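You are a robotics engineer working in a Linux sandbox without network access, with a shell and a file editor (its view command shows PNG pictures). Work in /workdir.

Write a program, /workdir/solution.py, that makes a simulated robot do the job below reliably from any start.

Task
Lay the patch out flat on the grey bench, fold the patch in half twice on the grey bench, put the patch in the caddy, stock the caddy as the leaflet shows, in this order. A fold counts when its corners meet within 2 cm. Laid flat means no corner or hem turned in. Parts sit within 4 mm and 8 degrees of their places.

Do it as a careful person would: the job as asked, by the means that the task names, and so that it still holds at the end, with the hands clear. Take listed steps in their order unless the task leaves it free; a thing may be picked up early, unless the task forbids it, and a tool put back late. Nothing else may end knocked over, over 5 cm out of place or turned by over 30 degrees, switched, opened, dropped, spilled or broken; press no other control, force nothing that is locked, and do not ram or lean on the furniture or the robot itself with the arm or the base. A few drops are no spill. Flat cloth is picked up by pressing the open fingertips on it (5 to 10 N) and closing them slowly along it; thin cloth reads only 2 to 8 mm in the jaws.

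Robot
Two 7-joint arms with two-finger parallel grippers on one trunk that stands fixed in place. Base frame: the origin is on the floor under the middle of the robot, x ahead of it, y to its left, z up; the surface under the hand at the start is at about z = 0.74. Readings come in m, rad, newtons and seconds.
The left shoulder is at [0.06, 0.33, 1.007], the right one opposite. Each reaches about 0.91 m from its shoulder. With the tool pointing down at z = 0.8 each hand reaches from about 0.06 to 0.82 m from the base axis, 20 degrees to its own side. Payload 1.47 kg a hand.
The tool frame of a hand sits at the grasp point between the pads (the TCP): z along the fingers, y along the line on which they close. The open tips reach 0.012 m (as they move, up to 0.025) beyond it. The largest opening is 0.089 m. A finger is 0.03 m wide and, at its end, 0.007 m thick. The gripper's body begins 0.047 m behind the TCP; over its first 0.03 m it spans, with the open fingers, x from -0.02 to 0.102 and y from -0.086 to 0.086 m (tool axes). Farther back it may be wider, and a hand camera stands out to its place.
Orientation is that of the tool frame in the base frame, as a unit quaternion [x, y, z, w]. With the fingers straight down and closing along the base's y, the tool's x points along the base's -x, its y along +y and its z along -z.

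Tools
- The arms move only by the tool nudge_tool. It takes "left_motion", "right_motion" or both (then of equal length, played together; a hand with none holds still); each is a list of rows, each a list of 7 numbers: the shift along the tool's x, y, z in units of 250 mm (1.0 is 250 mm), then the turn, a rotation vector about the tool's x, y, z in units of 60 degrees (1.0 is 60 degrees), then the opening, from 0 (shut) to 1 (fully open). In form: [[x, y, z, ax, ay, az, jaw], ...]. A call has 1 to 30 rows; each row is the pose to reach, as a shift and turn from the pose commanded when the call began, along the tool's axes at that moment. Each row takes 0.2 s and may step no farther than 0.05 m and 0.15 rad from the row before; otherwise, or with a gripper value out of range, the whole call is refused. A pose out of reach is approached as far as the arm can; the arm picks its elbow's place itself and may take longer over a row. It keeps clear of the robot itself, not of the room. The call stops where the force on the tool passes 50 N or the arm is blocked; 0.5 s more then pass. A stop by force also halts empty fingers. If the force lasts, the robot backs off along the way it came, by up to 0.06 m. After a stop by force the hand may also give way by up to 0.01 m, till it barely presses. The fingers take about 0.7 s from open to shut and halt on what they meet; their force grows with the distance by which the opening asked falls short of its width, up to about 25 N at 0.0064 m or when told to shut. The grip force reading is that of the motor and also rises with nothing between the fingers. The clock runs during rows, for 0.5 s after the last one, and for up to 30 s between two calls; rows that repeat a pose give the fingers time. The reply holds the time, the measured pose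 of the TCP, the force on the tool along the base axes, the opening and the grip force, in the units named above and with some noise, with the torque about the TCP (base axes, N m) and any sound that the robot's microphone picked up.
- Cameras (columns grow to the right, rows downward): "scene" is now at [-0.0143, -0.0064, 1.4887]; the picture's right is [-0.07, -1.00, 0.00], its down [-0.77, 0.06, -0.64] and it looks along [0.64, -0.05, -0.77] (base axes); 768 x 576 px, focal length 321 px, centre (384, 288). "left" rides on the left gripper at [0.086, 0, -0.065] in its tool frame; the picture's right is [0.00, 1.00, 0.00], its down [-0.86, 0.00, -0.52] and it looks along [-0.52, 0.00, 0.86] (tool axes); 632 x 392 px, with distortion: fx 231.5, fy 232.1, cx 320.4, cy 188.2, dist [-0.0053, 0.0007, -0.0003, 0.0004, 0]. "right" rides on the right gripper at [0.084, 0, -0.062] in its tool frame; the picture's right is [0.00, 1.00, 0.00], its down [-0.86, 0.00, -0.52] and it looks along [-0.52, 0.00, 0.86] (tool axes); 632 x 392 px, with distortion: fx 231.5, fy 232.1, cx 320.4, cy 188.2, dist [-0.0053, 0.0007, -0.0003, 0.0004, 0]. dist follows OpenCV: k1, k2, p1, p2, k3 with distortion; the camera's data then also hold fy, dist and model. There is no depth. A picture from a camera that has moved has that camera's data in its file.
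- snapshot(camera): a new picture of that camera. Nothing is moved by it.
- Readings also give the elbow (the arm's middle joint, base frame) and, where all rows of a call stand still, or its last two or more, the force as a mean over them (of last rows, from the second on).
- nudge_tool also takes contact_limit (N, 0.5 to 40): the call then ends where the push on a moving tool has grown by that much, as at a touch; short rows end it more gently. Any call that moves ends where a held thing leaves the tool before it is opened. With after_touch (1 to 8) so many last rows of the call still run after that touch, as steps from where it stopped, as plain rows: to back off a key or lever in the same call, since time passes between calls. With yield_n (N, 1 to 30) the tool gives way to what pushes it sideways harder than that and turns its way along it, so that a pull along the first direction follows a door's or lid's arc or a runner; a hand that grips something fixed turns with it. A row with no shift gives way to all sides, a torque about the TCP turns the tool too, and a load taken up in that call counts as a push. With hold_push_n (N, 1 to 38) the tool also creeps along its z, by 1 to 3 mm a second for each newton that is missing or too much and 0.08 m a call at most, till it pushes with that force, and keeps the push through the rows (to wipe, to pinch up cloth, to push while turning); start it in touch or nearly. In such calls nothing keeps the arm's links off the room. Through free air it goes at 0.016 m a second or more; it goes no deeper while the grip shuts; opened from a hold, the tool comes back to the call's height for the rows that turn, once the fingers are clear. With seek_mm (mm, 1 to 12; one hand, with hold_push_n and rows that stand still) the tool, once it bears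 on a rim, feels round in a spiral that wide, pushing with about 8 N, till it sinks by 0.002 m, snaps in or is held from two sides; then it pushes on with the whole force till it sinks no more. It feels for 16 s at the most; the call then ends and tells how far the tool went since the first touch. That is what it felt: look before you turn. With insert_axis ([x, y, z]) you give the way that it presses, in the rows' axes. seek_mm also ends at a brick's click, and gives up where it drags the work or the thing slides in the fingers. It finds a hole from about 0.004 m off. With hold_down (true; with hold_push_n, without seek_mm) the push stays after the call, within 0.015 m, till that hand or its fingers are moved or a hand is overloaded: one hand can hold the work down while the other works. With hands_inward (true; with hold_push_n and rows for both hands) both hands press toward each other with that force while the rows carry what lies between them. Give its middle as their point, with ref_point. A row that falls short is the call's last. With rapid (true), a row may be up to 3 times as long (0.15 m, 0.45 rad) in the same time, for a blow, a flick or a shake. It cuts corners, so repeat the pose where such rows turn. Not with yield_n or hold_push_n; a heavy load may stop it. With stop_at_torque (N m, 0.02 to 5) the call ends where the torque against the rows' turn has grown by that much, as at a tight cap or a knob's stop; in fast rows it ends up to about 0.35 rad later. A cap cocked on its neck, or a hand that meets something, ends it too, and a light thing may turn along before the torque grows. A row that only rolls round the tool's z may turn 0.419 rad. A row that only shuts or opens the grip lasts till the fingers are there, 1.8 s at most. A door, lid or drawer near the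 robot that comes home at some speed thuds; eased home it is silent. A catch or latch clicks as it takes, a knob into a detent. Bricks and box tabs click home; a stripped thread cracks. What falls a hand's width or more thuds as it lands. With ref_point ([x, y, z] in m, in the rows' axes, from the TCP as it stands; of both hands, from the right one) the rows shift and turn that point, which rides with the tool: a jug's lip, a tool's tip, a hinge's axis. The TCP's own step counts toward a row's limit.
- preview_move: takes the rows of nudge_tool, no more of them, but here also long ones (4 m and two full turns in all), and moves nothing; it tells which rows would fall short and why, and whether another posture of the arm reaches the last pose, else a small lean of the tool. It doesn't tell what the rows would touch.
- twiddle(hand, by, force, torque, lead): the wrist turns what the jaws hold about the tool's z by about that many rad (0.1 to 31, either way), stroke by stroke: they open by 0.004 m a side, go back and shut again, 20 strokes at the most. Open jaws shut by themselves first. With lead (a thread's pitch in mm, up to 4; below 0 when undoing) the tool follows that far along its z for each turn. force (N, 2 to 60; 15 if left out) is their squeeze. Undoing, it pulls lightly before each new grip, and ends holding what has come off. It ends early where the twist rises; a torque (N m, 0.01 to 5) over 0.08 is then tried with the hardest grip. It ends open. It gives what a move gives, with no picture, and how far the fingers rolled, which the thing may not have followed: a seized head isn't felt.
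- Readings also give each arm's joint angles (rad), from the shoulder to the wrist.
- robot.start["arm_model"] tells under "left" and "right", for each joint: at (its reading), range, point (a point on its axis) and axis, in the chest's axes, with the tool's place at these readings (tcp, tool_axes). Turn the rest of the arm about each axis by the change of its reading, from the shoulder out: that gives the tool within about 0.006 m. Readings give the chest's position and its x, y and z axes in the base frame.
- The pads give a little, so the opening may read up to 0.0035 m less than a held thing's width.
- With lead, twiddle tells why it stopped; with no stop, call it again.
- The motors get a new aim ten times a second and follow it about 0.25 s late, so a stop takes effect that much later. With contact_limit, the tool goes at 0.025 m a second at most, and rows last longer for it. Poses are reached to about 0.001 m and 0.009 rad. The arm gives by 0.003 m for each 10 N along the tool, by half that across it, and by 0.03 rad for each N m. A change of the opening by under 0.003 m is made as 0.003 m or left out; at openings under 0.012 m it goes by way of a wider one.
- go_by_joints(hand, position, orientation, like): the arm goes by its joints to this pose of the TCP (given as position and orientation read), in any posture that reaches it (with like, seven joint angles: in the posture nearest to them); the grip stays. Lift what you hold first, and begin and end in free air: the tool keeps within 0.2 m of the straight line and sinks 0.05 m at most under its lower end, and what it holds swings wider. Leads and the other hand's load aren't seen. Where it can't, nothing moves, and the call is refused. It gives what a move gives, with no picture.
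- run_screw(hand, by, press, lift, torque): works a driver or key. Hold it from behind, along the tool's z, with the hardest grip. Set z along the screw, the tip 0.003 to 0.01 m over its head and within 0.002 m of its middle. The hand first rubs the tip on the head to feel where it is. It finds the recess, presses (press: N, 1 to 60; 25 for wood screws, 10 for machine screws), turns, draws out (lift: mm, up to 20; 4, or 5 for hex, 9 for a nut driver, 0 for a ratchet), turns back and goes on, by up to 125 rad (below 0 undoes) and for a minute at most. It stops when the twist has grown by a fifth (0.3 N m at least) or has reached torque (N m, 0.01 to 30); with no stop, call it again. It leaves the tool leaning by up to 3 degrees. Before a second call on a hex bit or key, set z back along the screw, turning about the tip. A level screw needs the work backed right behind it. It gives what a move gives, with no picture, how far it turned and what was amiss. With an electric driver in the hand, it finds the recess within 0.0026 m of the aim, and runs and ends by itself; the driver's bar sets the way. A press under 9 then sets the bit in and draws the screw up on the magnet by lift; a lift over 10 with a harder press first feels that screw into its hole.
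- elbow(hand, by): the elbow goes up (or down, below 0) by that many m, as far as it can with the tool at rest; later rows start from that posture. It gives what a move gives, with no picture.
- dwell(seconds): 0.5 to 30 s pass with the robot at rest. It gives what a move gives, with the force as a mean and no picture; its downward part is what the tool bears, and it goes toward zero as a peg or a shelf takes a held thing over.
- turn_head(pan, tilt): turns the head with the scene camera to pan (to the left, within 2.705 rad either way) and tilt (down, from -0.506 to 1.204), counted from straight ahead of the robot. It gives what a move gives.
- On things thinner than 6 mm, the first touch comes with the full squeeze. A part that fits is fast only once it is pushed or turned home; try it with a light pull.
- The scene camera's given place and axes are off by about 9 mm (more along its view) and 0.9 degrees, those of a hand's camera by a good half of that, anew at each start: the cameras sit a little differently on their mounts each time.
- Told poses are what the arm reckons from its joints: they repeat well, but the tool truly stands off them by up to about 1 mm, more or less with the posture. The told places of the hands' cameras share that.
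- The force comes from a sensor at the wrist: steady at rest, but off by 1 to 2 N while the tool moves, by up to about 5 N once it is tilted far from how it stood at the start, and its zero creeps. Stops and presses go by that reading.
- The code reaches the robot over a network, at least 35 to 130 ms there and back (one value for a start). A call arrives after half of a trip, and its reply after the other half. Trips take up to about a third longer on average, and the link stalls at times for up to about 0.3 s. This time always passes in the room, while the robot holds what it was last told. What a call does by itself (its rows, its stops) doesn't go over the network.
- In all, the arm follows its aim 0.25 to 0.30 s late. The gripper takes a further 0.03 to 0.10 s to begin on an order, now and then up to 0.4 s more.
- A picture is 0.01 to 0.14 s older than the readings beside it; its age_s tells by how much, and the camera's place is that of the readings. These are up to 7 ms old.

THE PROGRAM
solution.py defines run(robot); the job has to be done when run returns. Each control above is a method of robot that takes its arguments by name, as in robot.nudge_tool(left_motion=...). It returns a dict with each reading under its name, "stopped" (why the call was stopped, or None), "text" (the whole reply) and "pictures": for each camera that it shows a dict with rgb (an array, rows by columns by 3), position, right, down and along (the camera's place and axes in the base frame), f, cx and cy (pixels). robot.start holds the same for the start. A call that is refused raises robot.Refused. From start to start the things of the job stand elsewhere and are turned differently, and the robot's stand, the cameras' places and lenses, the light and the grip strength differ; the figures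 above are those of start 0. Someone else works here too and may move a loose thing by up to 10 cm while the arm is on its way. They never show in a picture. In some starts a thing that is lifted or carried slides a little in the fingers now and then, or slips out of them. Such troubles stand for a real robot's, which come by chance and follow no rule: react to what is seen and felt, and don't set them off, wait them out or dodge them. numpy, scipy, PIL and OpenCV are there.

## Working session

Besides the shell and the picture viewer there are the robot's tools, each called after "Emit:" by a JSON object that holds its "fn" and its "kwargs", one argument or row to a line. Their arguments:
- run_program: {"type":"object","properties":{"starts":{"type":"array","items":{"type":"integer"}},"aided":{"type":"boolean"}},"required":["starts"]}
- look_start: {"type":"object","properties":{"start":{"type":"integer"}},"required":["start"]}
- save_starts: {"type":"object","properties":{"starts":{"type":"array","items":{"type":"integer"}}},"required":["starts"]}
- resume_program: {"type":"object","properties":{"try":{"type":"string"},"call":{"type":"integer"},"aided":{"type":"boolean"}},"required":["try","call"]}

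Start 0 reads:
clock: 0.0
left_position: [0.364, 0.1444, 1.079]
left_orientation: [0.0, 1.0, 0.0, 0.0]
left_force: [0.0, 0.0, 0.0]
left_ft_torque: [0.0, 0.0, 0.0]
left_gripper_width: 0.0887
left_grip_force: 0.0
left_joint angles: [1.072, -0.459, -0.407, 2.119, -0.178, 1.45, -2.417]
left_elbow: [0.0369, 0.4159, 1.2909]
right_position: [0.4138, -0.2063, 1.0651]
right_orientation: [-0.001, 1.0, 0.0, 0.001]
right_force: [0.0, 0.0, 0.0]
right_ft_torque: [0.0, 0.0, 0.0]
right_gripper_width: 0.0887
right_grip_force: 0.1
right_joint angles: [1.393, -0.572, -0.801, 2.094, -0.401, 1.475, -2.426]
right_elbow: [0.0749, -0.463, 1.2729]
chest position: [0.0, -0.0, 1.007]
chest axes: [[1.0, 0.0004, 0.0], [-0.0004, 1.0, 0.0], [0.0, 0.0, 1.0]]
head pan, tilt: [-0.073, 0.874]
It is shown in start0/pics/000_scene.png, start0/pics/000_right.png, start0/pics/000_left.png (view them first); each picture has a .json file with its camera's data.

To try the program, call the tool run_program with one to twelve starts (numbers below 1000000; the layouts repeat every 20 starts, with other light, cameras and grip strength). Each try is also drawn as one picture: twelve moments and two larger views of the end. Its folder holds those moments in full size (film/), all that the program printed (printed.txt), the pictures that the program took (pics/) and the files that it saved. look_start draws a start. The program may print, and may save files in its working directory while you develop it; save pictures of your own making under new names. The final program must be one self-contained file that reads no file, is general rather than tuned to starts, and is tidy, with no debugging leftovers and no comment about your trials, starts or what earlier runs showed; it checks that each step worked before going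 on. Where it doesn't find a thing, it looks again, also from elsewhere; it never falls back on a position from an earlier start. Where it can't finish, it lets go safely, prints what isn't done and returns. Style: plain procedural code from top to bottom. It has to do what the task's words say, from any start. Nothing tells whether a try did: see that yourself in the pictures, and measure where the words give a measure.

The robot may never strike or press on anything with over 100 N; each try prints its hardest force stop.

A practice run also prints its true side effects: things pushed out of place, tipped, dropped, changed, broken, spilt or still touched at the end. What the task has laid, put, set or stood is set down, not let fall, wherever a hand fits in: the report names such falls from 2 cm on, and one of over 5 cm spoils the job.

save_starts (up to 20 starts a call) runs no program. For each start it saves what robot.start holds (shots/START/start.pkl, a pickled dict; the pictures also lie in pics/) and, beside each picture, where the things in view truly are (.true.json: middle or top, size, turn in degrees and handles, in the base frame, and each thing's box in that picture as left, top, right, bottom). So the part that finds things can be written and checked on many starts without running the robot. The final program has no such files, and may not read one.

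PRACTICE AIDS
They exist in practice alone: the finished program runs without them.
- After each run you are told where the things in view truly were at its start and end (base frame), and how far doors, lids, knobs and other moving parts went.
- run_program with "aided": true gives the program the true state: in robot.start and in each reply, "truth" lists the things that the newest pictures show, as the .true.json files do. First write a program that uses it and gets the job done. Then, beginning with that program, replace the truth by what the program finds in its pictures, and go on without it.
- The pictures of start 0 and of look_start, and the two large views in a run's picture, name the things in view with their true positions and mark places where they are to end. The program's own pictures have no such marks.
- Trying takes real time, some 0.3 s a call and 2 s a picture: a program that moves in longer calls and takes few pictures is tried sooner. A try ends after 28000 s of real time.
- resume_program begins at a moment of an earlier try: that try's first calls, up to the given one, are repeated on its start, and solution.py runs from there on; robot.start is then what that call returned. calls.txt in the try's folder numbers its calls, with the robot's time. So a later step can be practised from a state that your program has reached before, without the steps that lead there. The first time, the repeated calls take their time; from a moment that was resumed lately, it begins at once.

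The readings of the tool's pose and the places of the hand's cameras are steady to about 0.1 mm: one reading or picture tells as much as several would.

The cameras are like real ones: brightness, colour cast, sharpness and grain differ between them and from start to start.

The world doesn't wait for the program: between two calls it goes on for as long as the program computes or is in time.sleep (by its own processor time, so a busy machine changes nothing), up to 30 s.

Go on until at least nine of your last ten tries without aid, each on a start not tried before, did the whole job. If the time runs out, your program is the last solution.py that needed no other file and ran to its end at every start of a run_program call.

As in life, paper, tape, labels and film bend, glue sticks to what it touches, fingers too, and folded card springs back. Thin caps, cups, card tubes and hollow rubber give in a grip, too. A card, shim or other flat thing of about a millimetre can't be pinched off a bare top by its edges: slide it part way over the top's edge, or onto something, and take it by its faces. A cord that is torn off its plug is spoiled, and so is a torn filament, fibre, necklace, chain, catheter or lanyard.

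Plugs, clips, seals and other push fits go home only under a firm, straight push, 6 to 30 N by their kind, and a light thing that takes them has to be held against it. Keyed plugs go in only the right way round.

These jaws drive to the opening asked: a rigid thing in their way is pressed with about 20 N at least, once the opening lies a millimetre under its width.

```bash
cd /workdir; ls -laR . | head -50; cat start0/pics/*.json; nproc; free -g; python3 -V; pip list 2>/dev/null
```

```text
.:
total 16
drwxr-xr-x  4 agent agent 4096 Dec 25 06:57 .
drwxr-xr-x 22 root  root  4096 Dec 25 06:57 ..
drwxr-xr-x  2 agent agent 4096 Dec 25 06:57 pics
drwxr-xr-x  3 agent agent 4096 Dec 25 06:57 start0

./pics:
total 8
drwxr-xr-x 2 agent agent 4096 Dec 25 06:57 .
drwxr-xr-x 4 agent agent 4096 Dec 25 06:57 ..

./start0:
total 12
drwxr-xr-x 3 agent agent 4096 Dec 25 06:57 .
drwxr-xr-x 4 agent agent 4096 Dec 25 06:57 ..
drwxr-xr-x 2 agent agent 4096 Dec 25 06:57 pics

./start0/pics:
total 1168
drwxr-xr-x 2 agent agent   4096 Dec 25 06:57 .
drwxr-xr-x 3 agent agent   4096 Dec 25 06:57 ..
-rw-r--r-- 1 agent agent    273 Jan  1  1970 000_left.json
-rw-r--r-- 1 agent agent 292058 Jan  1  1970 000_left.png
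-rw-r--r-- 1 agent agent    271 Jan  1  1970 000_right.json
-rw-r--r-- 1 agent agent 311565 Jan  1  1970 000_right.png
-rw-r--r-- 1 agent agent    199 Jan  1  1970 000_scene.json
-rw-r--r-- 1 agent agent 563126 Jan  1  1970 000_scene.png
{"position": [0.2787, 0.1441, 1.1431], "right": [0.0001, 1.0, 0.0024], "down": [0.8557, -0.0013, 0.5173], "along": [0.5173, 0.002, -0.8557], "f": 231.5, "cx": 320.4, "cy": 188.2, "fy": 232.1, "dist": [-0.0053, 0.0007, -0.0003, 0.0004, 0], "model": "radial", "age_s": 0.054}{"position": [0.3292, -0.2073, 1.1271], "right": [-0.002, 1.0, 0.003], "down": [0.855, 0.0002, 0.5187], "along": [0.5187, 0.0036, -0.855], "f": 231.5, "cx": 320.4, "cy": 188.2, "fy": 232.1, "dist": [-0.0053, 0.0007, -0.0003, 0.0004, 0], "model": "radial", "age_s": 0.024}{"position": [-0.0143, -0.0064, 1.4887], "right": [-0.073, -0.9973, 0.0], "down": [-0.7657, 0.056, -0.6408], "along": [0.6391, -0.0468, -0.7677], "f": 320.8, "cx": 384.0, "cy": 288.0, "age_s": 0.036}2
               total        used        free      shared  buff/cache   available
Mem:               3           0           3           0           0           3
Swap:              0           0           0
Python 3.13.15
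```

View /workdir/start0/pics/000_scene.png

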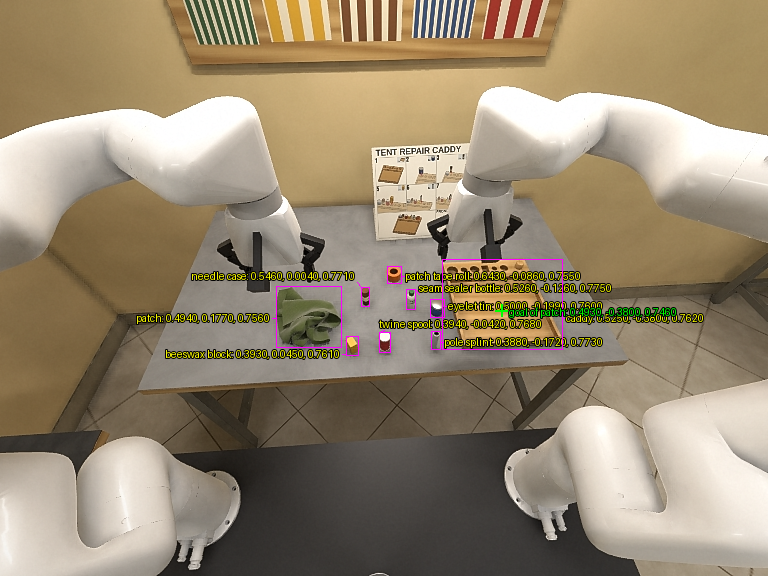

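View /workdir/start0/pics/000_right.png

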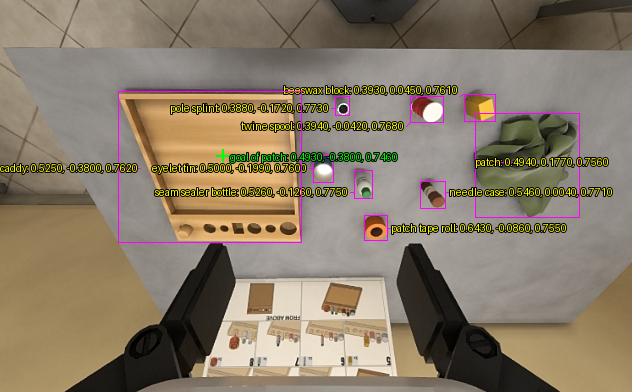

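View /workdir/start0/pics/000_left.png

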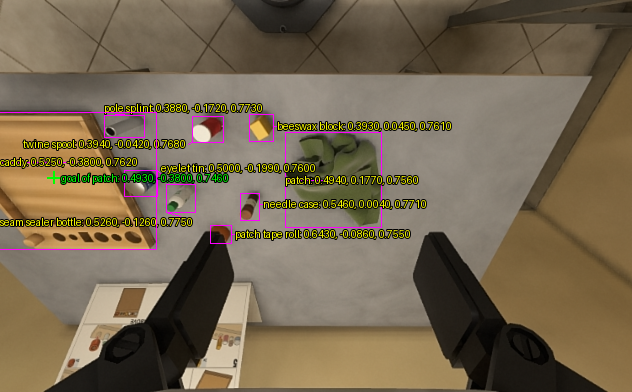

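Emit:
{"fn": "save_starts", "kwargs": {
  "starts": [0,1,2,3,4,5,6,7,8,9,10,11,12,13,14,15,16,17,18,19]
}}

```text
shots/0: start.pkl, pics/000_scene.true.json, pics/000_right.true.json, pics/000_left.true.json
shots/1: start.pkl, pics/000_scene.true.json, pics/000_right.true.json, pics/000_left.true.json
shots/2: start.pkl, pics/000_scene.true.json, pics/000_right.true.json, pics/000_left.true.json
shots/3: start.pkl, pics/000_scene.true.json, pics/000_right.true.json, pics/000_left.true.json
shots/4: start.pkl, pics/000_scene.true.json, pics/000_right.true.json, pics/000_left.true.json
shots/5: start.pkl, pics/000_scene.true.json, pics/000_right.true.json, pics/000_left.true.json
shots/6: start.pkl, pics/000_scene.true.json, pics/000_right.true.json, pics/000_left.true.json
shots/7: start.pkl, pics/000_scene.true.json, pics/000_right.true.json, pics/000_left.true.json
shots/8: start.pkl, pics/000_scene.true.json, pics/000_right.true.json, pics/000_left.true.json
shots/9: start.pkl, pics/000_scene.true.json, pics/000_right.true.json, pics/000_left.true.json
shots/10: start.pkl, pics/000_scene.true.json, pics/000_right.true.json, pics/000_left.true.json
shots/11: start.pkl, pics/000_scene.true.json, pics/000_right.true.json, pics/000_left.true.json
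shots/12: start.pkl, pics/000_scene.true.json, pics/000_right.true.json, pics/000_left.true.json
shots/13: start.pkl, pics/000_scene.true.json, pics/000_right.true.json, pics/000_left.true.json
shots/14: start.pkl, pics/000_scene.true.json, pics/000_right.true.json, pics/000_left.true.json
shots/15: start.pkl, pics/000_scene.true.json, pics/000_right.true.json, pics/000_left.true.json
shots/16: start.pkl, pics/000_scene.true.json, pics/000_right.true.json, pics/000_left.true.json
shots/17: start.pkl, pics/000_scene.true.json, pics/000_right.true.json, pics/000_left.true.json
shots/18: start.pkl, pics/000_scene.true.json, pics/000_right.true.json, pics/000_left.true.json
shots/19: start.pkl, pics/000_scene.true.json, pics/000_right.true.json, pics/000_left.true.json
```

```bash
cd /workdir; ls -R shots/0; cat shots/0/pics/000_scene.true.json; echo; python3 -c "
import pickle,numpy as np
d=pickle.load(open('shots/0/start.pkl','rb'))
for k,v in d.items():
    if k=='pictures':
        for c,p in v.items(): print(c,{a:(b.shape if a=='rgb' else b) for a,b in p.items()})
    else: print(k,repr(v))
import scipy,cv2,PIL
print(np.__version__,scipy.__version__,cv2.__version__,PIL.__version__)
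"; python3 -c "help('modules')" 2>/dev/null | tail -70
```

```text
shots/0:
pics
start.pkl

shots/0/pics:
000_left.json
000_left.png
000_left.true.json
000_right.json
000_right.png
000_right.true.json
000_scene.json
000_scene.png
000_scene.true.json
{"time_s": 0.0, "things": [{"name": "patch", "centre": [0.494, 0.177, 0.756], "corners": [[0.416, 0.12, 0.757], [0.481, 0.076, 0.754], [0.613, 0.271, 0.742], [0.512, 0.264, 0.742]], "top_z": 0.792, "own_corners": [[0.485, 0.185, 0.741], [0.413, 0.145, 0.766], [0.468, 0.237, 0.756], [0.613, 0.271, 0.742]], "lies_open": 0.25, "box": [276, 286, 341, 347]}, {"name": "grey bench", "top": [0.675, -0.05, 0.74], "size": [1.24, 0.71], "yaw": -90.0}, {"name": "caddy", "top": [0.493, -0.38, 0.746], "size": [0.25, 0.22], "yaw": -90.0}, {"name": "eyelet tin", "centre": [0.5, -0.199, 0.76], "size": [0.033, 0.033, 0.041], "yaw": 160.0, "tilt": 0, "foot_top_z": [0.74, 0.781], "box": [430, 299, 444, 317]}, {"name": "needle case", "centre": [0.546, 0.004, 0.771], "size": [0.022, 0.022, 0.062], "yaw": 176.0, "tilt": 0, "foot_top_z": [0.74, 0.802], "box": [361, 287, 369, 306]}, {"name": "twine spool", "centre": [0.394, -0.042, 0.768], "size": [0.027, 0.027, 0.056], "yaw": -51.0, "tilt": 0, "foot_top_z": [0.74, 0.796], "box": [379, 332, 390, 352]}, {"name": "beeswax block", "centre": [0.393, 0.045, 0.761], "size": [0.02, 0.028, 0.042], "yaw": 118.0, "tilt": 0, "foot_top_z": [0.74, 0.782], "box": [346, 336, 358, 355]}, {"name": "pole splint", "centre": [0.388, -0.172, 0.773], "size": [0.016, 0.016, 0.066], "yaw": -68.0, "tilt": 0, "foot_top_z": [0.74, 0.806], "box": [431, 331, 440, 349]}, {"name": "seam sealer bottle", "centre": [0.526, -0.126, 0.775], "size": [0.024, 0.024, 0.07], "yaw": -56.0, "tilt": 0, "foot_top_z": [0.74, 0.81], "box": [406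, 289, 415, 309]}, {"name": "patch tape roll", "centre": [0.643, -0.086, 0.755], "size": [0.044, 0.044, 0.03], "yaw": -87.0, "tilt": 0, "foot_top_z": [0.74, 0.77], "box": [387, 266, 401, 283]}, {"name": "caddy", "centre": [0.525, -0.38, 0.762], "size": [0.266, 0.3, 0.044], "yaw": -90.0, "tilt": 0, "foot_top_z": [0.74, 0.784], "box": [442, 259, 562, 349]}]}
stopped None
text 'clock: 0.0\nleft_position: [0.364, 0.1444, 1.079]\nleft_orientation: [0.0, 1.0, 0.0, 0.0]\nleft_force: [0.0, 0.0, 0.0]\nleft_ft_torque: [0.0, 0.0, 0.0]\nleft_gripper_width: 0.0887\nleft_grip_force: 0.0\nleft_joint angles: [1.072, -0.459, -0.407, 2.119, -0.178, 1.45, -2.417]\nleft_elbow: [0.0369, 0.4159, 1.2909]\nright_position: [0.4138, -0.2063, 1.0651]\nright_orientation: [-0.001, 1.0, 0.0, 0.001]\nright_force: [0.0, 0.0, 0.0]\nright_ft_torque: [0.0, 0.0, 0.0]\nright_gripper_width: 0.0887\nright_grip_force: 0.1\nright_joint angles: [1.393, -0.572, -0.801, 2.094, -0.401, 1.475, -2.426]\nright_elbow: [0.0749, -0.463, 1.2729]\nchest position: [0.0, -0.0, 1.007]\nchest axes: [[1.0, 0.0004, 0.0], [-0.0004, 1.0, 0.0], [0.0, 0.0, 1.0]]\nhead pan, tilt: [-0.073, 0.874]'
clock 0.0
left_position [0.364, 0.1444, 1.079]
left_orientation [0.0, 1.0, 0.0, 0.0]
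left_force [0.0, 0.0, 0.0]
left_ft_torque [0.0, 0.0, 0.0]
left_gripper_width 0.0887
left_grip_force 0.0
left_joint angles [1.072, -0.459, -0.407, 2.119, -0.178, 1.45, -2.417]
left_elbow [0.0369, 0.4159, 1.2909]
right_position [0.4138, -0.2063, 1.0651]
right_orientation [-0.001, 1.0, 0.0, 0.001]
right_force [0.0, 0.0, 0.0]
right_ft_torque [0.0, 0.0, 0.0]
right_gripper_width 0.0887
right_grip_force 0.1
right_joint angles [1.393, -0.572, -0.801, 2.094, -0.401, 1.475, -2.426]
right_elbow [0.0749, -0.463, 1.2729]
chest position [0.0, -0.0, 1.007]
chest axes [[1.0, 0.0004, 0.0], [-0.0004, 1.0, 0.0], [0.0, 0.0, 1.0]]
head pan, tilt [-0.073, 0.874]
scene {'position': array([-0.0143, -0.0064,  1.4887]), 'right': array([-0.073 , -0.9973,  0.    ]), 'down': array([-0.7657,  0.056 , -0.6408]), 'along': array([ 0.6391, -0.0468, -0.7677]), 'f': 320.8, 'cx': 384.0, 'cy': 288.0, 'age_s': 0.036, 'rgb': (576, 768, 3)}
right {'position': array([ 0.3292, -0.2073,  1.1271]), 'right': array([-0.002,  1.   ,  0.003]), 'down': array([8.550e-01, 2.000e-04, 5.187e-01]), 'along': array([ 0.5187,  0.0036, -0.855 ]), 'f': 231.5, 'cx': 320.4, 'cy': 188.2, 'fy': 232.1, 'dist': array([-0.0053,  0.0007, -0.0003,  0.0004,  0.    ]), 'model': 'radial', 'age_s': 0.024, 'rgb': (392, 632, 3)}
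left {'position': array([0.2787, 0.1441, 1.1431]), 'right': array([1.0e-04, 1.0e+00, 2.4e-03]), 'down': array([ 0.8557, -0.0013,  0.5173]), 'along': array([ 0.5173,  0.002 , -0.8557]), 'f': 231.5, 'cx': 320.4, 'cy': 188.2, 'fy': 232.1, 'dist': array([-0.0053,  0.0007, -0.0003,  0.0004,  0.    ]), 'model': 'radial', 'age_s': 0.054, 'rgb': (392, 632, 3)}
arm_model {'left': {'at': [1.07181, -0.45955, -0.40631, 2.11935, -0.17785, 1.45072, -2.41641], 'range': [[-3.05433, 3.05433], [-2.02458, 2.05949], [-3.05433, 3.05433], [-0.05236, 3.15905], [-3.05433, 3.05433], [-1.65806, 3.10669], [-3.05433, 3.05433]], 'point': [[0.06, 0.33, 0.0], [0.06, 0.33, 0.0], [-0.0022, 0.4441, 0.2626], [0.0367, 0.4161, 0.284], [0.3071, 0.1948, 0.3187], [0.3071, 0.1948, 0.3187], [0.364, 0.1444, 0.2217]], 'axis': [[0.0, 0.0, -1.0], [0.878, 0.4786, 0.0], [0.2123, -0.3895, -0.8962], [0.637, 0.7506, -0.1753], [-0.743, 0.6585, 0.1197], [0.6633, 0.7484, 0.0003], [-0.0004, -0.0001, 1.0]], 'slides': [False, False, False, False, False, False, False], 'tcp': [0.3641, 0.1444, 0.0719], 'tool_axes': [[-1.0, 0.0001, -0.0004], [0.0001, 1.0, 0.0001], [0.0004, 0.0001, -1.0]]}, 'right': {'at': [1.39242, -0.57229, -0.80128, 2.09509, -0.40212, 1.47445, -2.42566], 'range': [[-3.05433, 3.05433], [-2.02458, 2.05949], [-3.05433, 3.05433], [-0.05236, 3.15905], [-3.05433, 3.05433], [-1.65806, 3.10669], [-3.05433, 3.05433]], 'point': [[0.06, -0.33, 0.0], [0.06, -0.33, 0.0], [0.0319, -0.4862, 0.2463], [0.0744, -0.4626, 0.2661], [0.3562, -0.2567, 0.3047], [0.3562, -0.2567, 0.3047], [0.4136, -0.2066, 0.2078]], 'axis': [[0.0, 0.0, 1.0], [-0.9841, 0.1774, 0.0], [-0.096, -0.533, 0.8407], [-0.5777, 0.7176, 0.389], [0.7498, 0.6549, -0.0947], [-0.6579, 0.7531, -0.0007], [0.0016, 0.0005, -1.0]], 'slides': [False, False, False, False, False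, False, False], 'tcp': [0.4139, -0.2066, 0.058], 'tool_axes': [[-1.0, -0.0021, -0.0016], [-0.0021, 1.0, 0.0005], [0.0016, 0.0005, -1.0]]}}
2.3.5 1.16.1 4.12.0 12.3.0
_blake2             _testclinic_limited gettext             shlex
_bz2                _testexternalinspection glfw                shutil
_codecs             _testimportmultiple glob                signal
_codecs_cn          _testinternalcapi   graphlib            site
_codecs_hk          _testlimitedcapi    grp                 smtplib
_codecs_iso2022     _testmultiphase     gzip                socket
_codecs_jp          _testsinglephase    hashlib             socketserver
_codecs_kr          _thread             heapq               sqlite3
_codecs_tw          _threading_local    hmac                sre_compile
_collections        _tokenize           html                sre_constants
_collections_abc    _tracemalloc        http                sre_parse
_colorize           _typing             idlelib             ssl
_compat_pickle      _uuid               imaplib             stat
_compression        _warnings           importlib           statistics
_contextvars        _weakref            importlib_resources string
_csv                _weakrefset         inspect             stringprep
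_ctypes             _xxtestfuzz         io                  struct
_ctypes_test        _zoneinfo           ipaddress           subprocess
_curses             abc                 itertools           symtable
_curses_panel       absl                json                sys
_datetime           antigravity         keyword             sysconfig
_dbm                argparse            linecache           syslog
_decimal            array               locale              tabnanny
_elementtree        ast                 logging             tarfile
_functools          asyncio             lzma                tempfile
_gdbm               atexit              mailbox             termios
_hashlib            base64              marshal             test
_heapq              bdb                 math                textwrap
_imp                binascii            mimetypes           this
_interpchannels     bisect              mmap                threading
_interpqueues       builtins            modulefinder        time
_interpreters       bz2                 mujoco              timeit
_io                 cProfile            multiprocessing     tkinter
_ios_support        calendar            netrc               token
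_json               cmath               ntpath              tokenize
_locale             cmd                 nturl2path          tomllib
_lsprof             code                numbers             trace
_lzma               codecs              numpy               traceback
_markupbase         codeop              opcode              tracemalloc
_md5                collections         operator            tty
_multibytecodec     colorsys            optparse            turtle
_multiprocessing    compileall          os                  turtledemo
_opcode             concurrent          pathlib             types
_opcode_metadata    configparser        pdb                 typing
_operator           contextlib          pickle              typing_extensions
_osx_support        contextvars         pickletools         unicodedata
_pickle             copy                pkgutil             unittest
_posixshmem         copyreg             platform            urllib
_posixsubprocess    csv                 plistlib            uuid
_py_abc             ctypes              poplib              venv
_pydatetime         curses              posix               warnings
_pydecimal          cv2                 posixpath           wave
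_pyio               dataclasses         pprint              weakref
_pylong             datetime            profile             webbrowser
_pyrepl             dbm                 pstats              wsgiref
_queue              decimal             pty                 xml
_random             difflib             pwd                 xmlrpc
_sha1               dis                 py_compile          xxlimited
_sha2               doctest             pyclbr              xxlimited_35
_sha3               email               pydoc               xxsubtype
_signal             encodings           pydoc_data          zipapp
_sitebuiltins       ensurepip           pyexpat             zipfile
_socket             enum                queue               zipimport
_sqlite3            errno               quopri              zipp
_sre                etils               random              zlib
_ssl                faulthandler        re                  zoneinfo

Enter any module name to get more help.  Or, type "modules spam" to search
for modules whose name or summary contain the string "spam".
```

```bash
cd /workdir; python3 -c "
import json,pickle,numpy as np
for s in range(20):
    d=pickle.load(open(f'shots/{s}/start.pkl','rb'))
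    seen={}
    for c in ['scene','left','right']:
        for t in json.load(open(f'shots/{s}/pics/000_{c}.true.json'))['things']:
            seen[(t['name'],'top' in t)]=t
    print('---',s,d['left_position'],d['right_position'],d['head pan, tilt'],d['chest position'])
    for k,t in sorted(seen.items()):
        print('  ',k[0],t.get('centre',t.get('top')),t.get('size'),t.get('yaw'),t.get('lies_open',''),t.get('top_z',''))
"
python3 -c "
from PIL import Image
for part in range(2):
  W=Image.new('RGB',(4*480,3*330))
  for i in range(10):
    s=part*10+i
    im=Image.open(f'/workdir/shots/{s}/pics/000_scene.png').crop((144,100,624,430))
    W.paste(im,((i%4)*480,(i//4)*330))
  W.save(f'/tmp/m{part}.png')
"
```

```text
--- 0 [0.364, 0.1444, 1.079] [0.4138, -0.2063, 1.0651] [-0.073, 0.874] [0.0, -0.0, 1.007]
   beeswax block [0.393, 0.045, 0.761] [0.02, 0.028, 0.042] 118.0  
   caddy [0.525, -0.38, 0.762] [0.266, 0.3, 0.044] -90.0  
   caddy [0.493, -0.38, 0.746] [0.25, 0.22] -90.0  
   eyelet tin [0.5, -0.199, 0.76] [0.033, 0.033, 0.041] 160.0  
   grey bench [0.675, -0.05, 0.74] [1.24, 0.71] -90.0  
   needle case [0.546, 0.004, 0.771] [0.022, 0.022, 0.062] 176.0  
   patch [0.494, 0.177, 0.756] None None 0.25 0.792
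   patch tape roll [0.643, -0.086, 0.755] [0.044, 0.044, 0.03] -87.0  
   pole splint [0.388, -0.172, 0.773] [0.016, 0.016, 0.066] -68.0  
   seam sealer bottle [0.526, -0.126, 0.775] [0.024, 0.024, 0.07] -56.0  
   twine spool [0.394, -0.042, 0.768] [0.027, 0.027, 0.056] -51.0  
--- 1 [0.3647, 0.1431, 1.0809] [0.4593, -0.3289, 1.0509] [-0.155, 0.963] [-0.0002, 0.0001, 1.0069]
   beeswax block [0.519, -0.195, 0.761] [0.02, 0.028, 0.042] -178.0  
   caddy [0.475, -0.43, 0.762] [0.266, 0.3, 0.044] -90.0  
   caddy [0.443, -0.43, 0.746] [0.25, 0.22] -90.0  
   eyelet tin [0.288, -0.298, 0.76] [0.033, 0.033, 0.041] -111.0  
   grey bench [0.625, -0.1, 0.74] [1.24, 0.71] -90.0  
   leaflet [0.804, -0.177, 0.873] [0.42, 0.193, 0.265] -85.0  
   needle case [0.478, -0.045, 0.771] [0.022, 0.022, 0.062] 81.0  
   patch [0.472, 0.204, 0.758] None None 0.24 0.8
   patch tape roll [0.427, -0.191, 0.755] [0.044, 0.044, 0.03] -143.0  
   pole splint [0.464, -0.13, 0.773] [0.016, 0.016, 0.066] -53.0  
   seam sealer bottle [0.651, -0.198, 0.775] [0.024, 0.024, 0.07] -32.0  
   twine spool [0.316, -0.188, 0.768] [0.027, 0.027, 0.056] 140.0  
--- 2 [0.4533, 0.0932, 1.0327] [0.4375, -0.3578, 1.0565] [-0.082, 0.92] [0.0001, -0.0001, 1.007]
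   beeswax block [0.48, -0.22, 0.761] [0.02, 0.028, 0.042] 9.0  
   caddy [0.475, -0.48, 0.762] [0.266, 0.3, 0.044] -90.0  
   caddy [0.443, -0.48, 0.746] [0.25, 0.22] -90.0  
   eyelet tin [0.328, -0.207, 0.76] [0.033, 0.033, 0.041] -159.0  
   grey bench [0.625, -0.15, 0.74] [1.24, 0.71] -90.0  
   leaflet [0.807, -0.241, 0.873] [0.42, 0.193, 0.265] -85.0  
   needle case [0.495, -0.084, 0.771] [0.022, 0.022, 0.062] -53.0  
   patch [0.409, 0.188, 0.759] None None 0.24 0.797
   patch tape roll [0.65, -0.252, 0.755] [0.044, 0.044, 0.03] -7.0  
   pole splint [0.462, -0.304, 0.773] [0.016, 0.016, 0.066] -68.0  
   seam sealer bottle [0.567, -0.276, 0.775] [0.024, 0.024, 0.07] -97.0  
   twine spool [0.558, -0.226, 0.768] [0.027, 0.027, 0.056] -32.0  
--- 3 [0.376, 0.108, 1.0813] [0.4851, -0.3483, 1.04] [-0.099, 0.906] [-0.0, 0.0001, 1.0069]
   beeswax block [0.352, -0.269, 0.761] [0.02, 0.028, 0.042] 2.0  
   caddy [0.525, -0.48, 0.762] [0.266, 0.3, 0.044] -90.0  
   caddy [0.493, -0.48, 0.746] [0.25, 0.22] -90.0  
   eyelet tin [0.601, -0.311, 0.76] [0.033, 0.033, 0.041] 18.0  
   grey bench [0.675, -0.15, 0.74] [1.24, 0.71] -90.0  
   leaflet [0.835, -0.435, 0.873] [0.42, 0.193, 0.265] -103.0  
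   needle case [0.576, -0.253, 0.771] [0.022, 0.022, 0.062] -139.0  
   patch [0.492, 0.155, 0.759] None None 0.24 0.794
   patch tape roll [0.505, -0.233, 0.755] [0.044, 0.044, 0.03] -34.0  
   pole splint [0.417, -0.242, 0.773] [0.016, 0.016, 0.066] -124.0  
   seam sealer bottle [0.605, -0.166, 0.775] [0.024, 0.024, 0.07] -92.0  
   twine spool [0.338, -0.366, 0.768] [0.027, 0.027, 0.056] -49.0  
--- 4 [0.4369, 0.153, 1.0563] [0.4309, -0.1682, 1.0023] [-0.089, 0.949] [0.0, -0.0, 1.0068]
   beeswax block [0.433, -0.172, 0.761] [0.02, 0.028, 0.042] 9.0  
   caddy [0.475, -0.38, 0.762] [0.266, 0.3, 0.044] -90.0  
   caddy [0.443, -0.38, 0.746] [0.25, 0.22] -90.0  
   eyelet tin [0.691, -0.098, 0.76] [0.033, 0.033, 0.041] 45.0  
   grey bench [0.625, -0.05, 0.74] [1.24, 0.71] -90.0  
   needle case [0.619, -0.052, 0.771] [0.022, 0.022, 0.062] -26.0  
   patch [0.528, 0.185, 0.758] None None 0.23 0.796
   patch tape roll [0.631, -0.184, 0.755] [0.044, 0.044, 0.03] 83.0  
   pole splint [0.511, -0.221, 0.773] [0.016, 0.016, 0.066] -88.0  
   seam sealer bottle [0.305, -0.095, 0.775] [0.024, 0.024, 0.07] -106.0  
   twine spool [0.584, 0.004, 0.768] [0.027, 0.027, 0.056] -85.0  
--- 5 [0.4149, 0.2054, 1.0521] [0.4092, -0.216, 1.0379] [-0.096, 1.007] [0.0001, -0.0001, 1.007]
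   beeswax block [0.412, -0.133, 0.761] [0.02, 0.028, 0.042] 103.0  
   caddy [0.425, -0.38, 0.762] [0.266, 0.3, 0.044] -90.0  
   caddy [0.393, -0.38, 0.746] [0.25, 0.22] -90.0  
   eyelet tin [0.485, -0.13, 0.76] [0.033, 0.033, 0.041] -136.0  
   grey bench [0.575, -0.05, 0.74] [1.24, 0.71] -90.0  
   leaflet [0.747, -0.183, 0.873] [0.42, 0.193, 0.265] -95.0  
   needle case [0.415, -0.004, 0.771] [0.022, 0.022, 0.062] -67.0  
   patch [0.474, 0.249, 0.758] None None 0.24 0.794
   patch tape roll [0.485, -0.016, 0.755] [0.044, 0.044, 0.03] 147.0  
   pole splint [0.433, -0.189, 0.773] [0.016, 0.016, 0.066] -63.0  
   seam sealer bottle [0.323, -0.024, 0.775] [0.024, 0.024, 0.07] 53.0  
   twine spool [0.328, -0.158, 0.768] [0.027, 0.027, 0.056] -150.0  
--- 6 [0.402, 0.2291, 1.0372] [0.4599, -0.0505, 0.9867] [0.061, 0.981] [-0.0001, -0.0001, 1.007]
   beeswax block [0.535, -0.014, 0.761] [0.02, 0.028, 0.042] -37.0  
   caddy [0.425, -0.28, 0.762] [0.266, 0.3, 0.044] -90.0  
   caddy [0.393, -0.28, 0.746] [0.25, 0.22] -90.0  
   eyelet tin [0.24, -0.136, 0.76] [0.033, 0.033, 0.041] 0.0  
   grey bench [0.575, 0.05, 0.74] [1.24, 0.71] -90.0  
   leaflet [0.796, -0.137, 0.873] [0.42, 0.193, 0.265] -84.0  
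   needle case [0.37, -0.034, 0.771] [0.022, 0.022, 0.062] 168.0  
   patch [0.402, 0.377, 0.758] None None 0.24 0.794
   patch tape roll [0.352, 0.079, 0.755] [0.044, 0.044, 0.03] 28.0  
   pole splint [0.313, -0.109, 0.773] [0.016, 0.016, 0.066] -93.0  
   seam sealer bottle [0.26, -0.08, 0.775] [0.024, 0.024, 0.07] 42.0  
   twine spool [0.42, -0.054, 0.768] [0.027, 0.027, 0.056] -62.0  
--- 7 [0.4428, 0.1337, 1.0135] [0.4301, -0.1705, 1.0117] [-0.059, 0.963] [-0.0, 0.0001, 1.0069]
   beeswax block [0.289, 0.02, 0.761] [0.02, 0.028, 0.042] 22.0  
   caddy [0.425, -0.38, 0.762] [0.266, 0.3, 0.044] -90.0  
   caddy [0.393, -0.38, 0.746] [0.25, 0.22] -90.0  
   eyelet tin [0.521, -0.182, 0.76] [0.033, 0.033, 0.041] 57.0  
   grey bench [0.575, -0.05, 0.74] [1.24, 0.71] -90.0  
   leaflet [0.778, -0.34, 0.873] [0.42, 0.193, 0.265] -86.0  
   needle case [0.413, -0.069, 0.771] [0.022, 0.022, 0.062] -149.0  
   patch [0.401, 0.213, 0.762] None None 0.23 0.808
   patch tape roll [0.49, -0.049, 0.755] [0.044, 0.044, 0.03] -45.0  
   pole splint [0.343, -0.209, 0.773] [0.016, 0.016, 0.066] -75.0  
   seam sealer bottle [0.46, -0.141, 0.775] [0.024, 0.024, 0.07] 117.0  
   twine spool [0.338, -0.131, 0.768] [0.027, 0.027, 0.056] 158.0  
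--- 8 [0.3753, 0.1125, 1.0678] [0.4272, -0.1785, 1.0161] [-0.068, 0.967] [-0.0, -0.0, 1.007]
   beeswax block [0.478, -0.006, 0.761] [0.02, 0.028, 0.042] -132.0  
   caddy [0.425, -0.38, 0.762] [0.266, 0.3, 0.044] -90.0  
   caddy [0.393, -0.38, 0.746] [0.25, 0.22] -90.0  
   eyelet tin [0.56, -0.081, 0.76] [0.033, 0.033, 0.041] -17.0  
   grey bench [0.575, -0.05, 0.74] [1.24, 0.71] -90.0  
   leaflet [0.738, -0.305, 0.873] [0.42, 0.193, 0.265] -85.0  
   needle case [0.266, -0.204, 0.771] [0.022, 0.022, 0.062] 158.0  
   patch [0.41, 0.213, 0.758] None None 0.3 0.803
   patch tape roll [0.552, -0.162, 0.755] [0.044, 0.044, 0.03] 150.0  
   pole splint [0.337, -0.2, 0.773] [0.016, 0.016, 0.066] -57.0  
   seam sealer bottle [0.378, -0.069, 0.775] [0.024, 0.024, 0.07] -5.0  
   twine spool [0.422, -0.143, 0.768] [0.027, 0.027, 0.056] -52.0  
--- 9 [0.4214, 0.1919, 1.0073] [0.4192, -0.1982, 1.0673] [-0.075, 0.937] [0.0, 0.0001, 1.0069]
   beeswax block [0.299, -0.21, 0.761] [0.02, 0.028, 0.042] 158.0  
   caddy [0.475, -0.38, 0.762] [0.266, 0.3, 0.044] -90.0  
   caddy [0.443, -0.38, 0.746] [0.25, 0.22] -90.0  
   eyelet tin [0.615, -0.056, 0.76] [0.033, 0.033, 0.041] 145.0  
   grey bench [0.625, -0.05, 0.74] [1.24, 0.71] -90.0  
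   needle case [0.42, 0.044, 0.771] [0.022, 0.022, 0.062] 37.0  
   patch [0.406, 0.264, 0.759] None None 0.24 0.804
   patch tape roll [0.517, -0.2, 0.755] [0.044, 0.044, 0.03] 145.0  
   pole splint [0.358, -0.161, 0.773] [0.016, 0.016, 0.066] -117.0  
   seam sealer bottle [0.434, -0.173, 0.775] [0.024, 0.024, 0.07] 110.0  
   twine spool [0.404, -0.03, 0.768] [0.027, 0.027, 0.056] -22.0  
--- 10 [0.5014, 0.2857, 0.9938] [0.4506, -0.1061, 0.9886] [0.003, 0.967] [0.0, -0.0, 1.007]
   beeswax block [0.446, -0.097, 0.761] [0.02, 0.028, 0.042] -58.0  
   caddy [0.425, -0.33, 0.762] [0.266, 0.3, 0.044] -90.0  
   caddy [0.393, -0.33, 0.746] [0.25, 0.22] -90.0  
   eyelet tin [0.541, -0.13, 0.76] [0.033, 0.033, 0.041] -81.0  
   grey bench [0.575, 0.0, 0.74] [1.24, 0.71] -90.0  
   leaflet [0.797, -0.225, 0.873] [0.42, 0.193, 0.265] -85.0  
   needle case [0.345, -0.145, 0.771] [0.022, 0.022, 0.062] 88.0  
   patch [0.415, 0.323, 0.758] None None 0.23 0.804
   patch tape roll [0.442, 0.073, 0.755] [0.044, 0.044, 0.03] -167.0  
   pole splint [0.414, -0.142, 0.773] [0.016, 0.016, 0.066] -107.0  
   seam sealer bottle [0.248, -0.213, 0.775] [0.024, 0.024, 0.07] 86.0  
   twine spool [0.302, -0.061, 0.768] [0.027, 0.027, 0.056] -129.0  
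--- 11 [0.453, 0.0946, 1.0135] [0.5495, -0.3121, 1.003] [-0.229, 1.016] [-0.0, -0.0001, 1.0069]
   beeswax block [0.414, -0.227, 0.761] [0.02, 0.028, 0.042] 179.0  
   caddy [0.425, -0.48, 0.762] [0.266, 0.3, 0.044] -90.0  
   caddy [0.393, -0.48, 0.746] [0.25, 0.22] -90.0  
   eyelet tin [0.277, -0.131, 0.76] [0.033, 0.033, 0.041] 49.0  
   grey bench [0.575, -0.15, 0.74] [1.24, 0.71] -90.0  
   leaflet [0.728, -0.293, 0.873] [0.42, 0.193, 0.265] -101.0  
   needle case [0.423, -0.077, 0.771] [0.022, 0.022, 0.062] 100.0  
   patch [0.444, 0.194, 0.76] None None 0.24 0.804
   patch tape roll [0.436, -0.296, 0.755] [0.044, 0.044, 0.03] 93.0  
   pole splint [0.356, -0.301, 0.773] [0.016, 0.016, 0.066] -98.0  
   seam sealer bottle [0.54, -0.203, 0.775] [0.024, 0.024, 0.07] 168.0  
   twine spool [0.448, -0.17, 0.768] [0.027, 0.027, 0.056] 146.0  
--- 12 [0.4431, 0.1344, 1.0608] [0.4555, -0.2869, 1.0145] [-0.147, 0.993] [-0.0, -0.0002, 1.007]
   beeswax block [0.404, -0.154, 0.761] [0.02, 0.028, 0.042] 130.0  
   caddy [0.425, -0.43, 0.762] [0.266, 0.3, 0.044] -90.0  
   caddy [0.393, -0.43, 0.746] [0.25, 0.22] -90.0  
   eyelet tin [0.331, -0.097, 0.76] [0.033, 0.033, 0.041] 73.0  
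   grey bench [0.575, -0.1, 0.74] [1.24, 0.71] -90.0  
   leaflet [0.762, -0.351, 0.873] [0.42, 0.193, 0.265] -85.0  
   needle case [0.264, -0.209, 0.771] [0.022, 0.022, 0.062] 102.0  
   patch [0.421, 0.232, 0.757] None None 0.25 0.792
   patch tape roll [0.539, -0.185, 0.755] [0.044, 0.044, 0.03] -158.0  
   pole splint [0.421, -0.211, 0.773] [0.016, 0.016, 0.066] -83.0  
   seam sealer bottle [0.473, -0.075, 0.775] [0.024, 0.024, 0.07] 94.0  
   twine spool [0.47, -0.208, 0.768] [0.027, 0.027, 0.056] 116.0  
--- 13 [0.4163, 0.2014, 1.0885] [0.4506, -0.1026, 1.0361] [0.017, 0.981] [0.0001, -0.0001, 1.0071]
   beeswax block [0.52, 0.0, 0.761] [0.02, 0.028, 0.042] -120.0  
   caddy [0.425, -0.33, 0.762] [0.266, 0.3, 0.044] -90.0  
   caddy [0.393, -0.33, 0.746] [0.25, 0.22] -90.0  
   eyelet tin [0.494, -0.089, 0.76] [0.033, 0.033, 0.041] -5.0  
   grey bench [0.575, 0.0, 0.74] [1.24, 0.71] -90.0  
   leaflet [0.754, -0.185, 0.873] [0.42, 0.193, 0.265] -96.0  
   needle case [0.244, -0.222, 0.771] [0.022, 0.022, 0.062] -126.0  
   patch [0.399, 0.217, 0.761] None None 0.24 0.801
   patch tape roll [0.271, -0.009, 0.755] [0.044, 0.044, 0.03] 24.0  
   pole splint [0.409, -0.095, 0.773] [0.016, 0.016, 0.066] -65.0  
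   seam sealer bottle [0.473, 0.089, 0.775] [0.024, 0.024, 0.07] 14.0  
   twine spool [0.429, -0.045, 0.768] [0.027, 0.027, 0.056] 169.0  
--- 14 [0.4425, 0.1359, 0.9815] [0.436, -0.1551, 1.0396] [-0.073, 0.902] [0.0, -0.0, 1.007]
   beeswax block [0.483, -0.123, 0.761] [0.02, 0.028, 0.042] -34.0  
   caddy [0.525, -0.38, 0.762] [0.266, 0.3, 0.044] -90.0  
   caddy [0.493, -0.38, 0.746] [0.25, 0.22] -90.0  
   eyelet tin [0.665, -0.077, 0.76] [0.033, 0.033, 0.041] -92.0  
   grey bench [0.675, -0.05, 0.74] [1.24, 0.71] -90.0  
   needle case [0.357, -0.083, 0.771] [0.022, 0.022, 0.062] -55.0  
   patch [0.551, 0.197, 0.76] None None 0.23 0.801
   patch tape roll [0.594, -0.073, 0.755] [0.044, 0.044, 0.03] -169.0  
   pole splint [0.406, -0.197, 0.773] [0.016, 0.016, 0.066] -108.0  
   seam sealer bottle [0.405, -0.043, 0.775] [0.024, 0.024, 0.07] 86.0  
   twine spool [0.5, -0.194, 0.768] [0.027, 0.027, 0.056] -145.0  
--- 15 [0.3698, 0.1286, 1.0864] [0.422, -0.1896, 1.0849] [-0.07, 0.958] [0.0001, -0.0, 1.0071]
   beeswax block [0.352, 0.025, 0.761] [0.02, 0.028, 0.042] -43.0  
   caddy [0.425, -0.38, 0.762] [0.266, 0.3, 0.044] -90.0  
   caddy [0.393, -0.38, 0.746] [0.25, 0.22] -90.0  
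   eyelet tin [0.535, -0.107, 0.76] [0.033, 0.033, 0.041] -13.0  
   grey bench [0.575, -0.05, 0.74] [1.24, 0.71] -90.0  
   leaflet [0.726, -0.319, 0.873] [0.42, 0.193, 0.265] -79.0  
   needle case [0.405, -0.035, 0.771] [0.022, 0.022, 0.062] 114.0  
   patch [0.435, 0.308, 0.756] None None 0.25 0.796
   patch tape roll [0.538, -0.199, 0.755] [0.044, 0.044, 0.03] -33.0  
   pole splint [0.414, -0.08, 0.773] [0.016, 0.016, 0.066] -71.0  
   seam sealer bottle [0.486, 0.025, 0.775] [0.024, 0.024, 0.07] -8.0  
   twine spool [0.271, -0.088, 0.768] [0.027, 0.027, 0.056] 7.0  
--- 16 [0.4469, 0.1195, 1.0405] [0.4551, -0.3244, 1.0307] [-0.103, 0.958] [0.0, 0.0001, 1.007]
   beeswax block [0.459, -0.257, 0.761] [0.02, 0.028, 0.042] -141.0  
   caddy [0.475, -0.48, 0.762] [0.266, 0.3, 0.044] -90.0  
   caddy [0.443, -0.48, 0.746] [0.25, 0.22] -90.0  
   eyelet tin [0.555, -0.276, 0.76] [0.033, 0.033, 0.041] -36.0  
   grey bench [0.625, -0.15, 0.74] [1.24, 0.71] -90.0  
   leaflet [0.785, -0.22, 0.873] [0.42, 0.193, 0.265] -103.0  
   needle case [0.381, -0.243, 0.771] [0.022, 0.022, 0.062] -18.0  
   patch [0.47, 0.207, 0.758] None None 0.24 0.8
   patch tape roll [0.547, -0.116, 0.755] [0.044, 0.044, 0.03] -18.0  
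   pole splint [0.496, -0.181, 0.773] [0.016, 0.016, 0.066] -119.0  
   seam sealer bottle [0.363, -0.186, 0.775] [0.024, 0.024, 0.07] -18.0  
   twine spool [0.42, -0.147, 0.768] [0.027, 0.027, 0.056] 122.0  
--- 17 [0.4469, 0.1204, 0.9813] [0.3844, -0.2579, 1.0886] [-0.225, 1.007] [-0.0001, -0.0, 1.0072]
   beeswax block [0.371, -0.127, 0.761] [0.02, 0.028, 0.042] 126.0  
   caddy [0.425, -0.48, 0.762] [0.266, 0.3, 0.044] -90.0  
   caddy [0.393, -0.48, 0.746] [0.25, 0.22] -90.0  
   eyelet tin [0.405, -0.257, 0.76] [0.033, 0.033, 0.041] -13.0  
   grey bench [0.575, -0.15, 0.74] [1.24, 0.71] -90.0  
   leaflet [0.737, -0.36, 0.873] [0.42, 0.193, 0.265] -88.0  
   needle case [0.47, -0.227, 0.771] [0.022, 0.022, 0.062] 173.0  
   patch [0.392, 0.157, 0.759] None None 0.24 0.799
   patch tape roll [0.323, -0.24, 0.755] [0.044, 0.044, 0.03] -37.0  
   pole splint [0.346, -0.301, 0.773] [0.016, 0.016, 0.066] -128.0  
   seam sealer bottle [0.514, -0.17, 0.775] [0.024, 0.024, 0.07] 88.0  
   twine spool [0.283, -0.176, 0.768] [0.027, 0.027, 0.056] 17.0  
--- 18 [0.4363, 0.1546, 0.9882] [0.4386, -0.1482, 1.0162] [-0.07, 0.986] [-0.0, 0.0002, 1.0069]
   beeswax block [0.33, -0.058, 0.761] [0.02, 0.028, 0.042] -12.0  
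   caddy [0.425, -0.38, 0.762] [0.266, 0.3, 0.044] -90.0  
   caddy [0.393, -0.38, 0.746] [0.25, 0.22] -90.0  
   eyelet tin [0.534, -0.071, 0.76] [0.033, 0.033, 0.041] -82.0  
   grey bench [0.575, -0.05, 0.74] [1.24, 0.71] -90.0  
   leaflet [0.74, -0.138, 0.873] [0.42, 0.193, 0.265] -87.0  
   needle case [0.512, 0.0, 0.771] [0.022, 0.022, 0.062] -99.0  
   patch [0.429, 0.191, 0.76] None None 0.23 0.795
   patch tape roll [0.53, -0.188, 0.755] [0.044, 0.044, 0.03] -56.0  
   pole splint [0.411, -0.129, 0.773] [0.016, 0.016, 0.066] -124.0  
   seam sealer bottle [0.464, -0.145, 0.775] [0.024, 0.024, 0.07] 109.0  
   twine spool [0.338, -0.113, 0.768] [0.027, 0.027, 0.056] 36.0  
--- 19 [0.4428, 0.1349, 0.9901] [0.4155, -0.2039, 1.0596] [-0.138, 0.929] [0.0001, -0.0, 1.0069]
   beeswax block [0.56, -0.124, 0.761] [0.02, 0.028, 0.042] 160.0  
   caddy [0.525, -0.43, 0.762] [0.266, 0.3, 0.044] -90.0  
   caddy [0.493, -0.43, 0.746] [0.25, 0.22] -90.0  
   eyelet tin [0.633, -0.022, 0.76] [0.033, 0.033, 0.041] -160.0  
   grey bench [0.675, -0.1, 0.74] [1.24, 0.71] -90.0  
   needle case [0.573, -0.191, 0.771] [0.022, 0.022, 0.062] 123.0  
   patch [0.55, 0.169, 0.756] None None 0.27 0.798
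   patch tape roll [0.706, -0.121, 0.755] [0.044, 0.044, 0.03] -110.0  
   pole splint [0.454, -0.17, 0.773] [0.016, 0.016, 0.066] -127.0  
   seam sealer bottle [0.391, -0.164, 0.775] [0.024, 0.024, 0.07] -56.0  
   twine spool [0.662, -0.234, 0.768] [0.027, 0.027, 0.056] -35.0  
```

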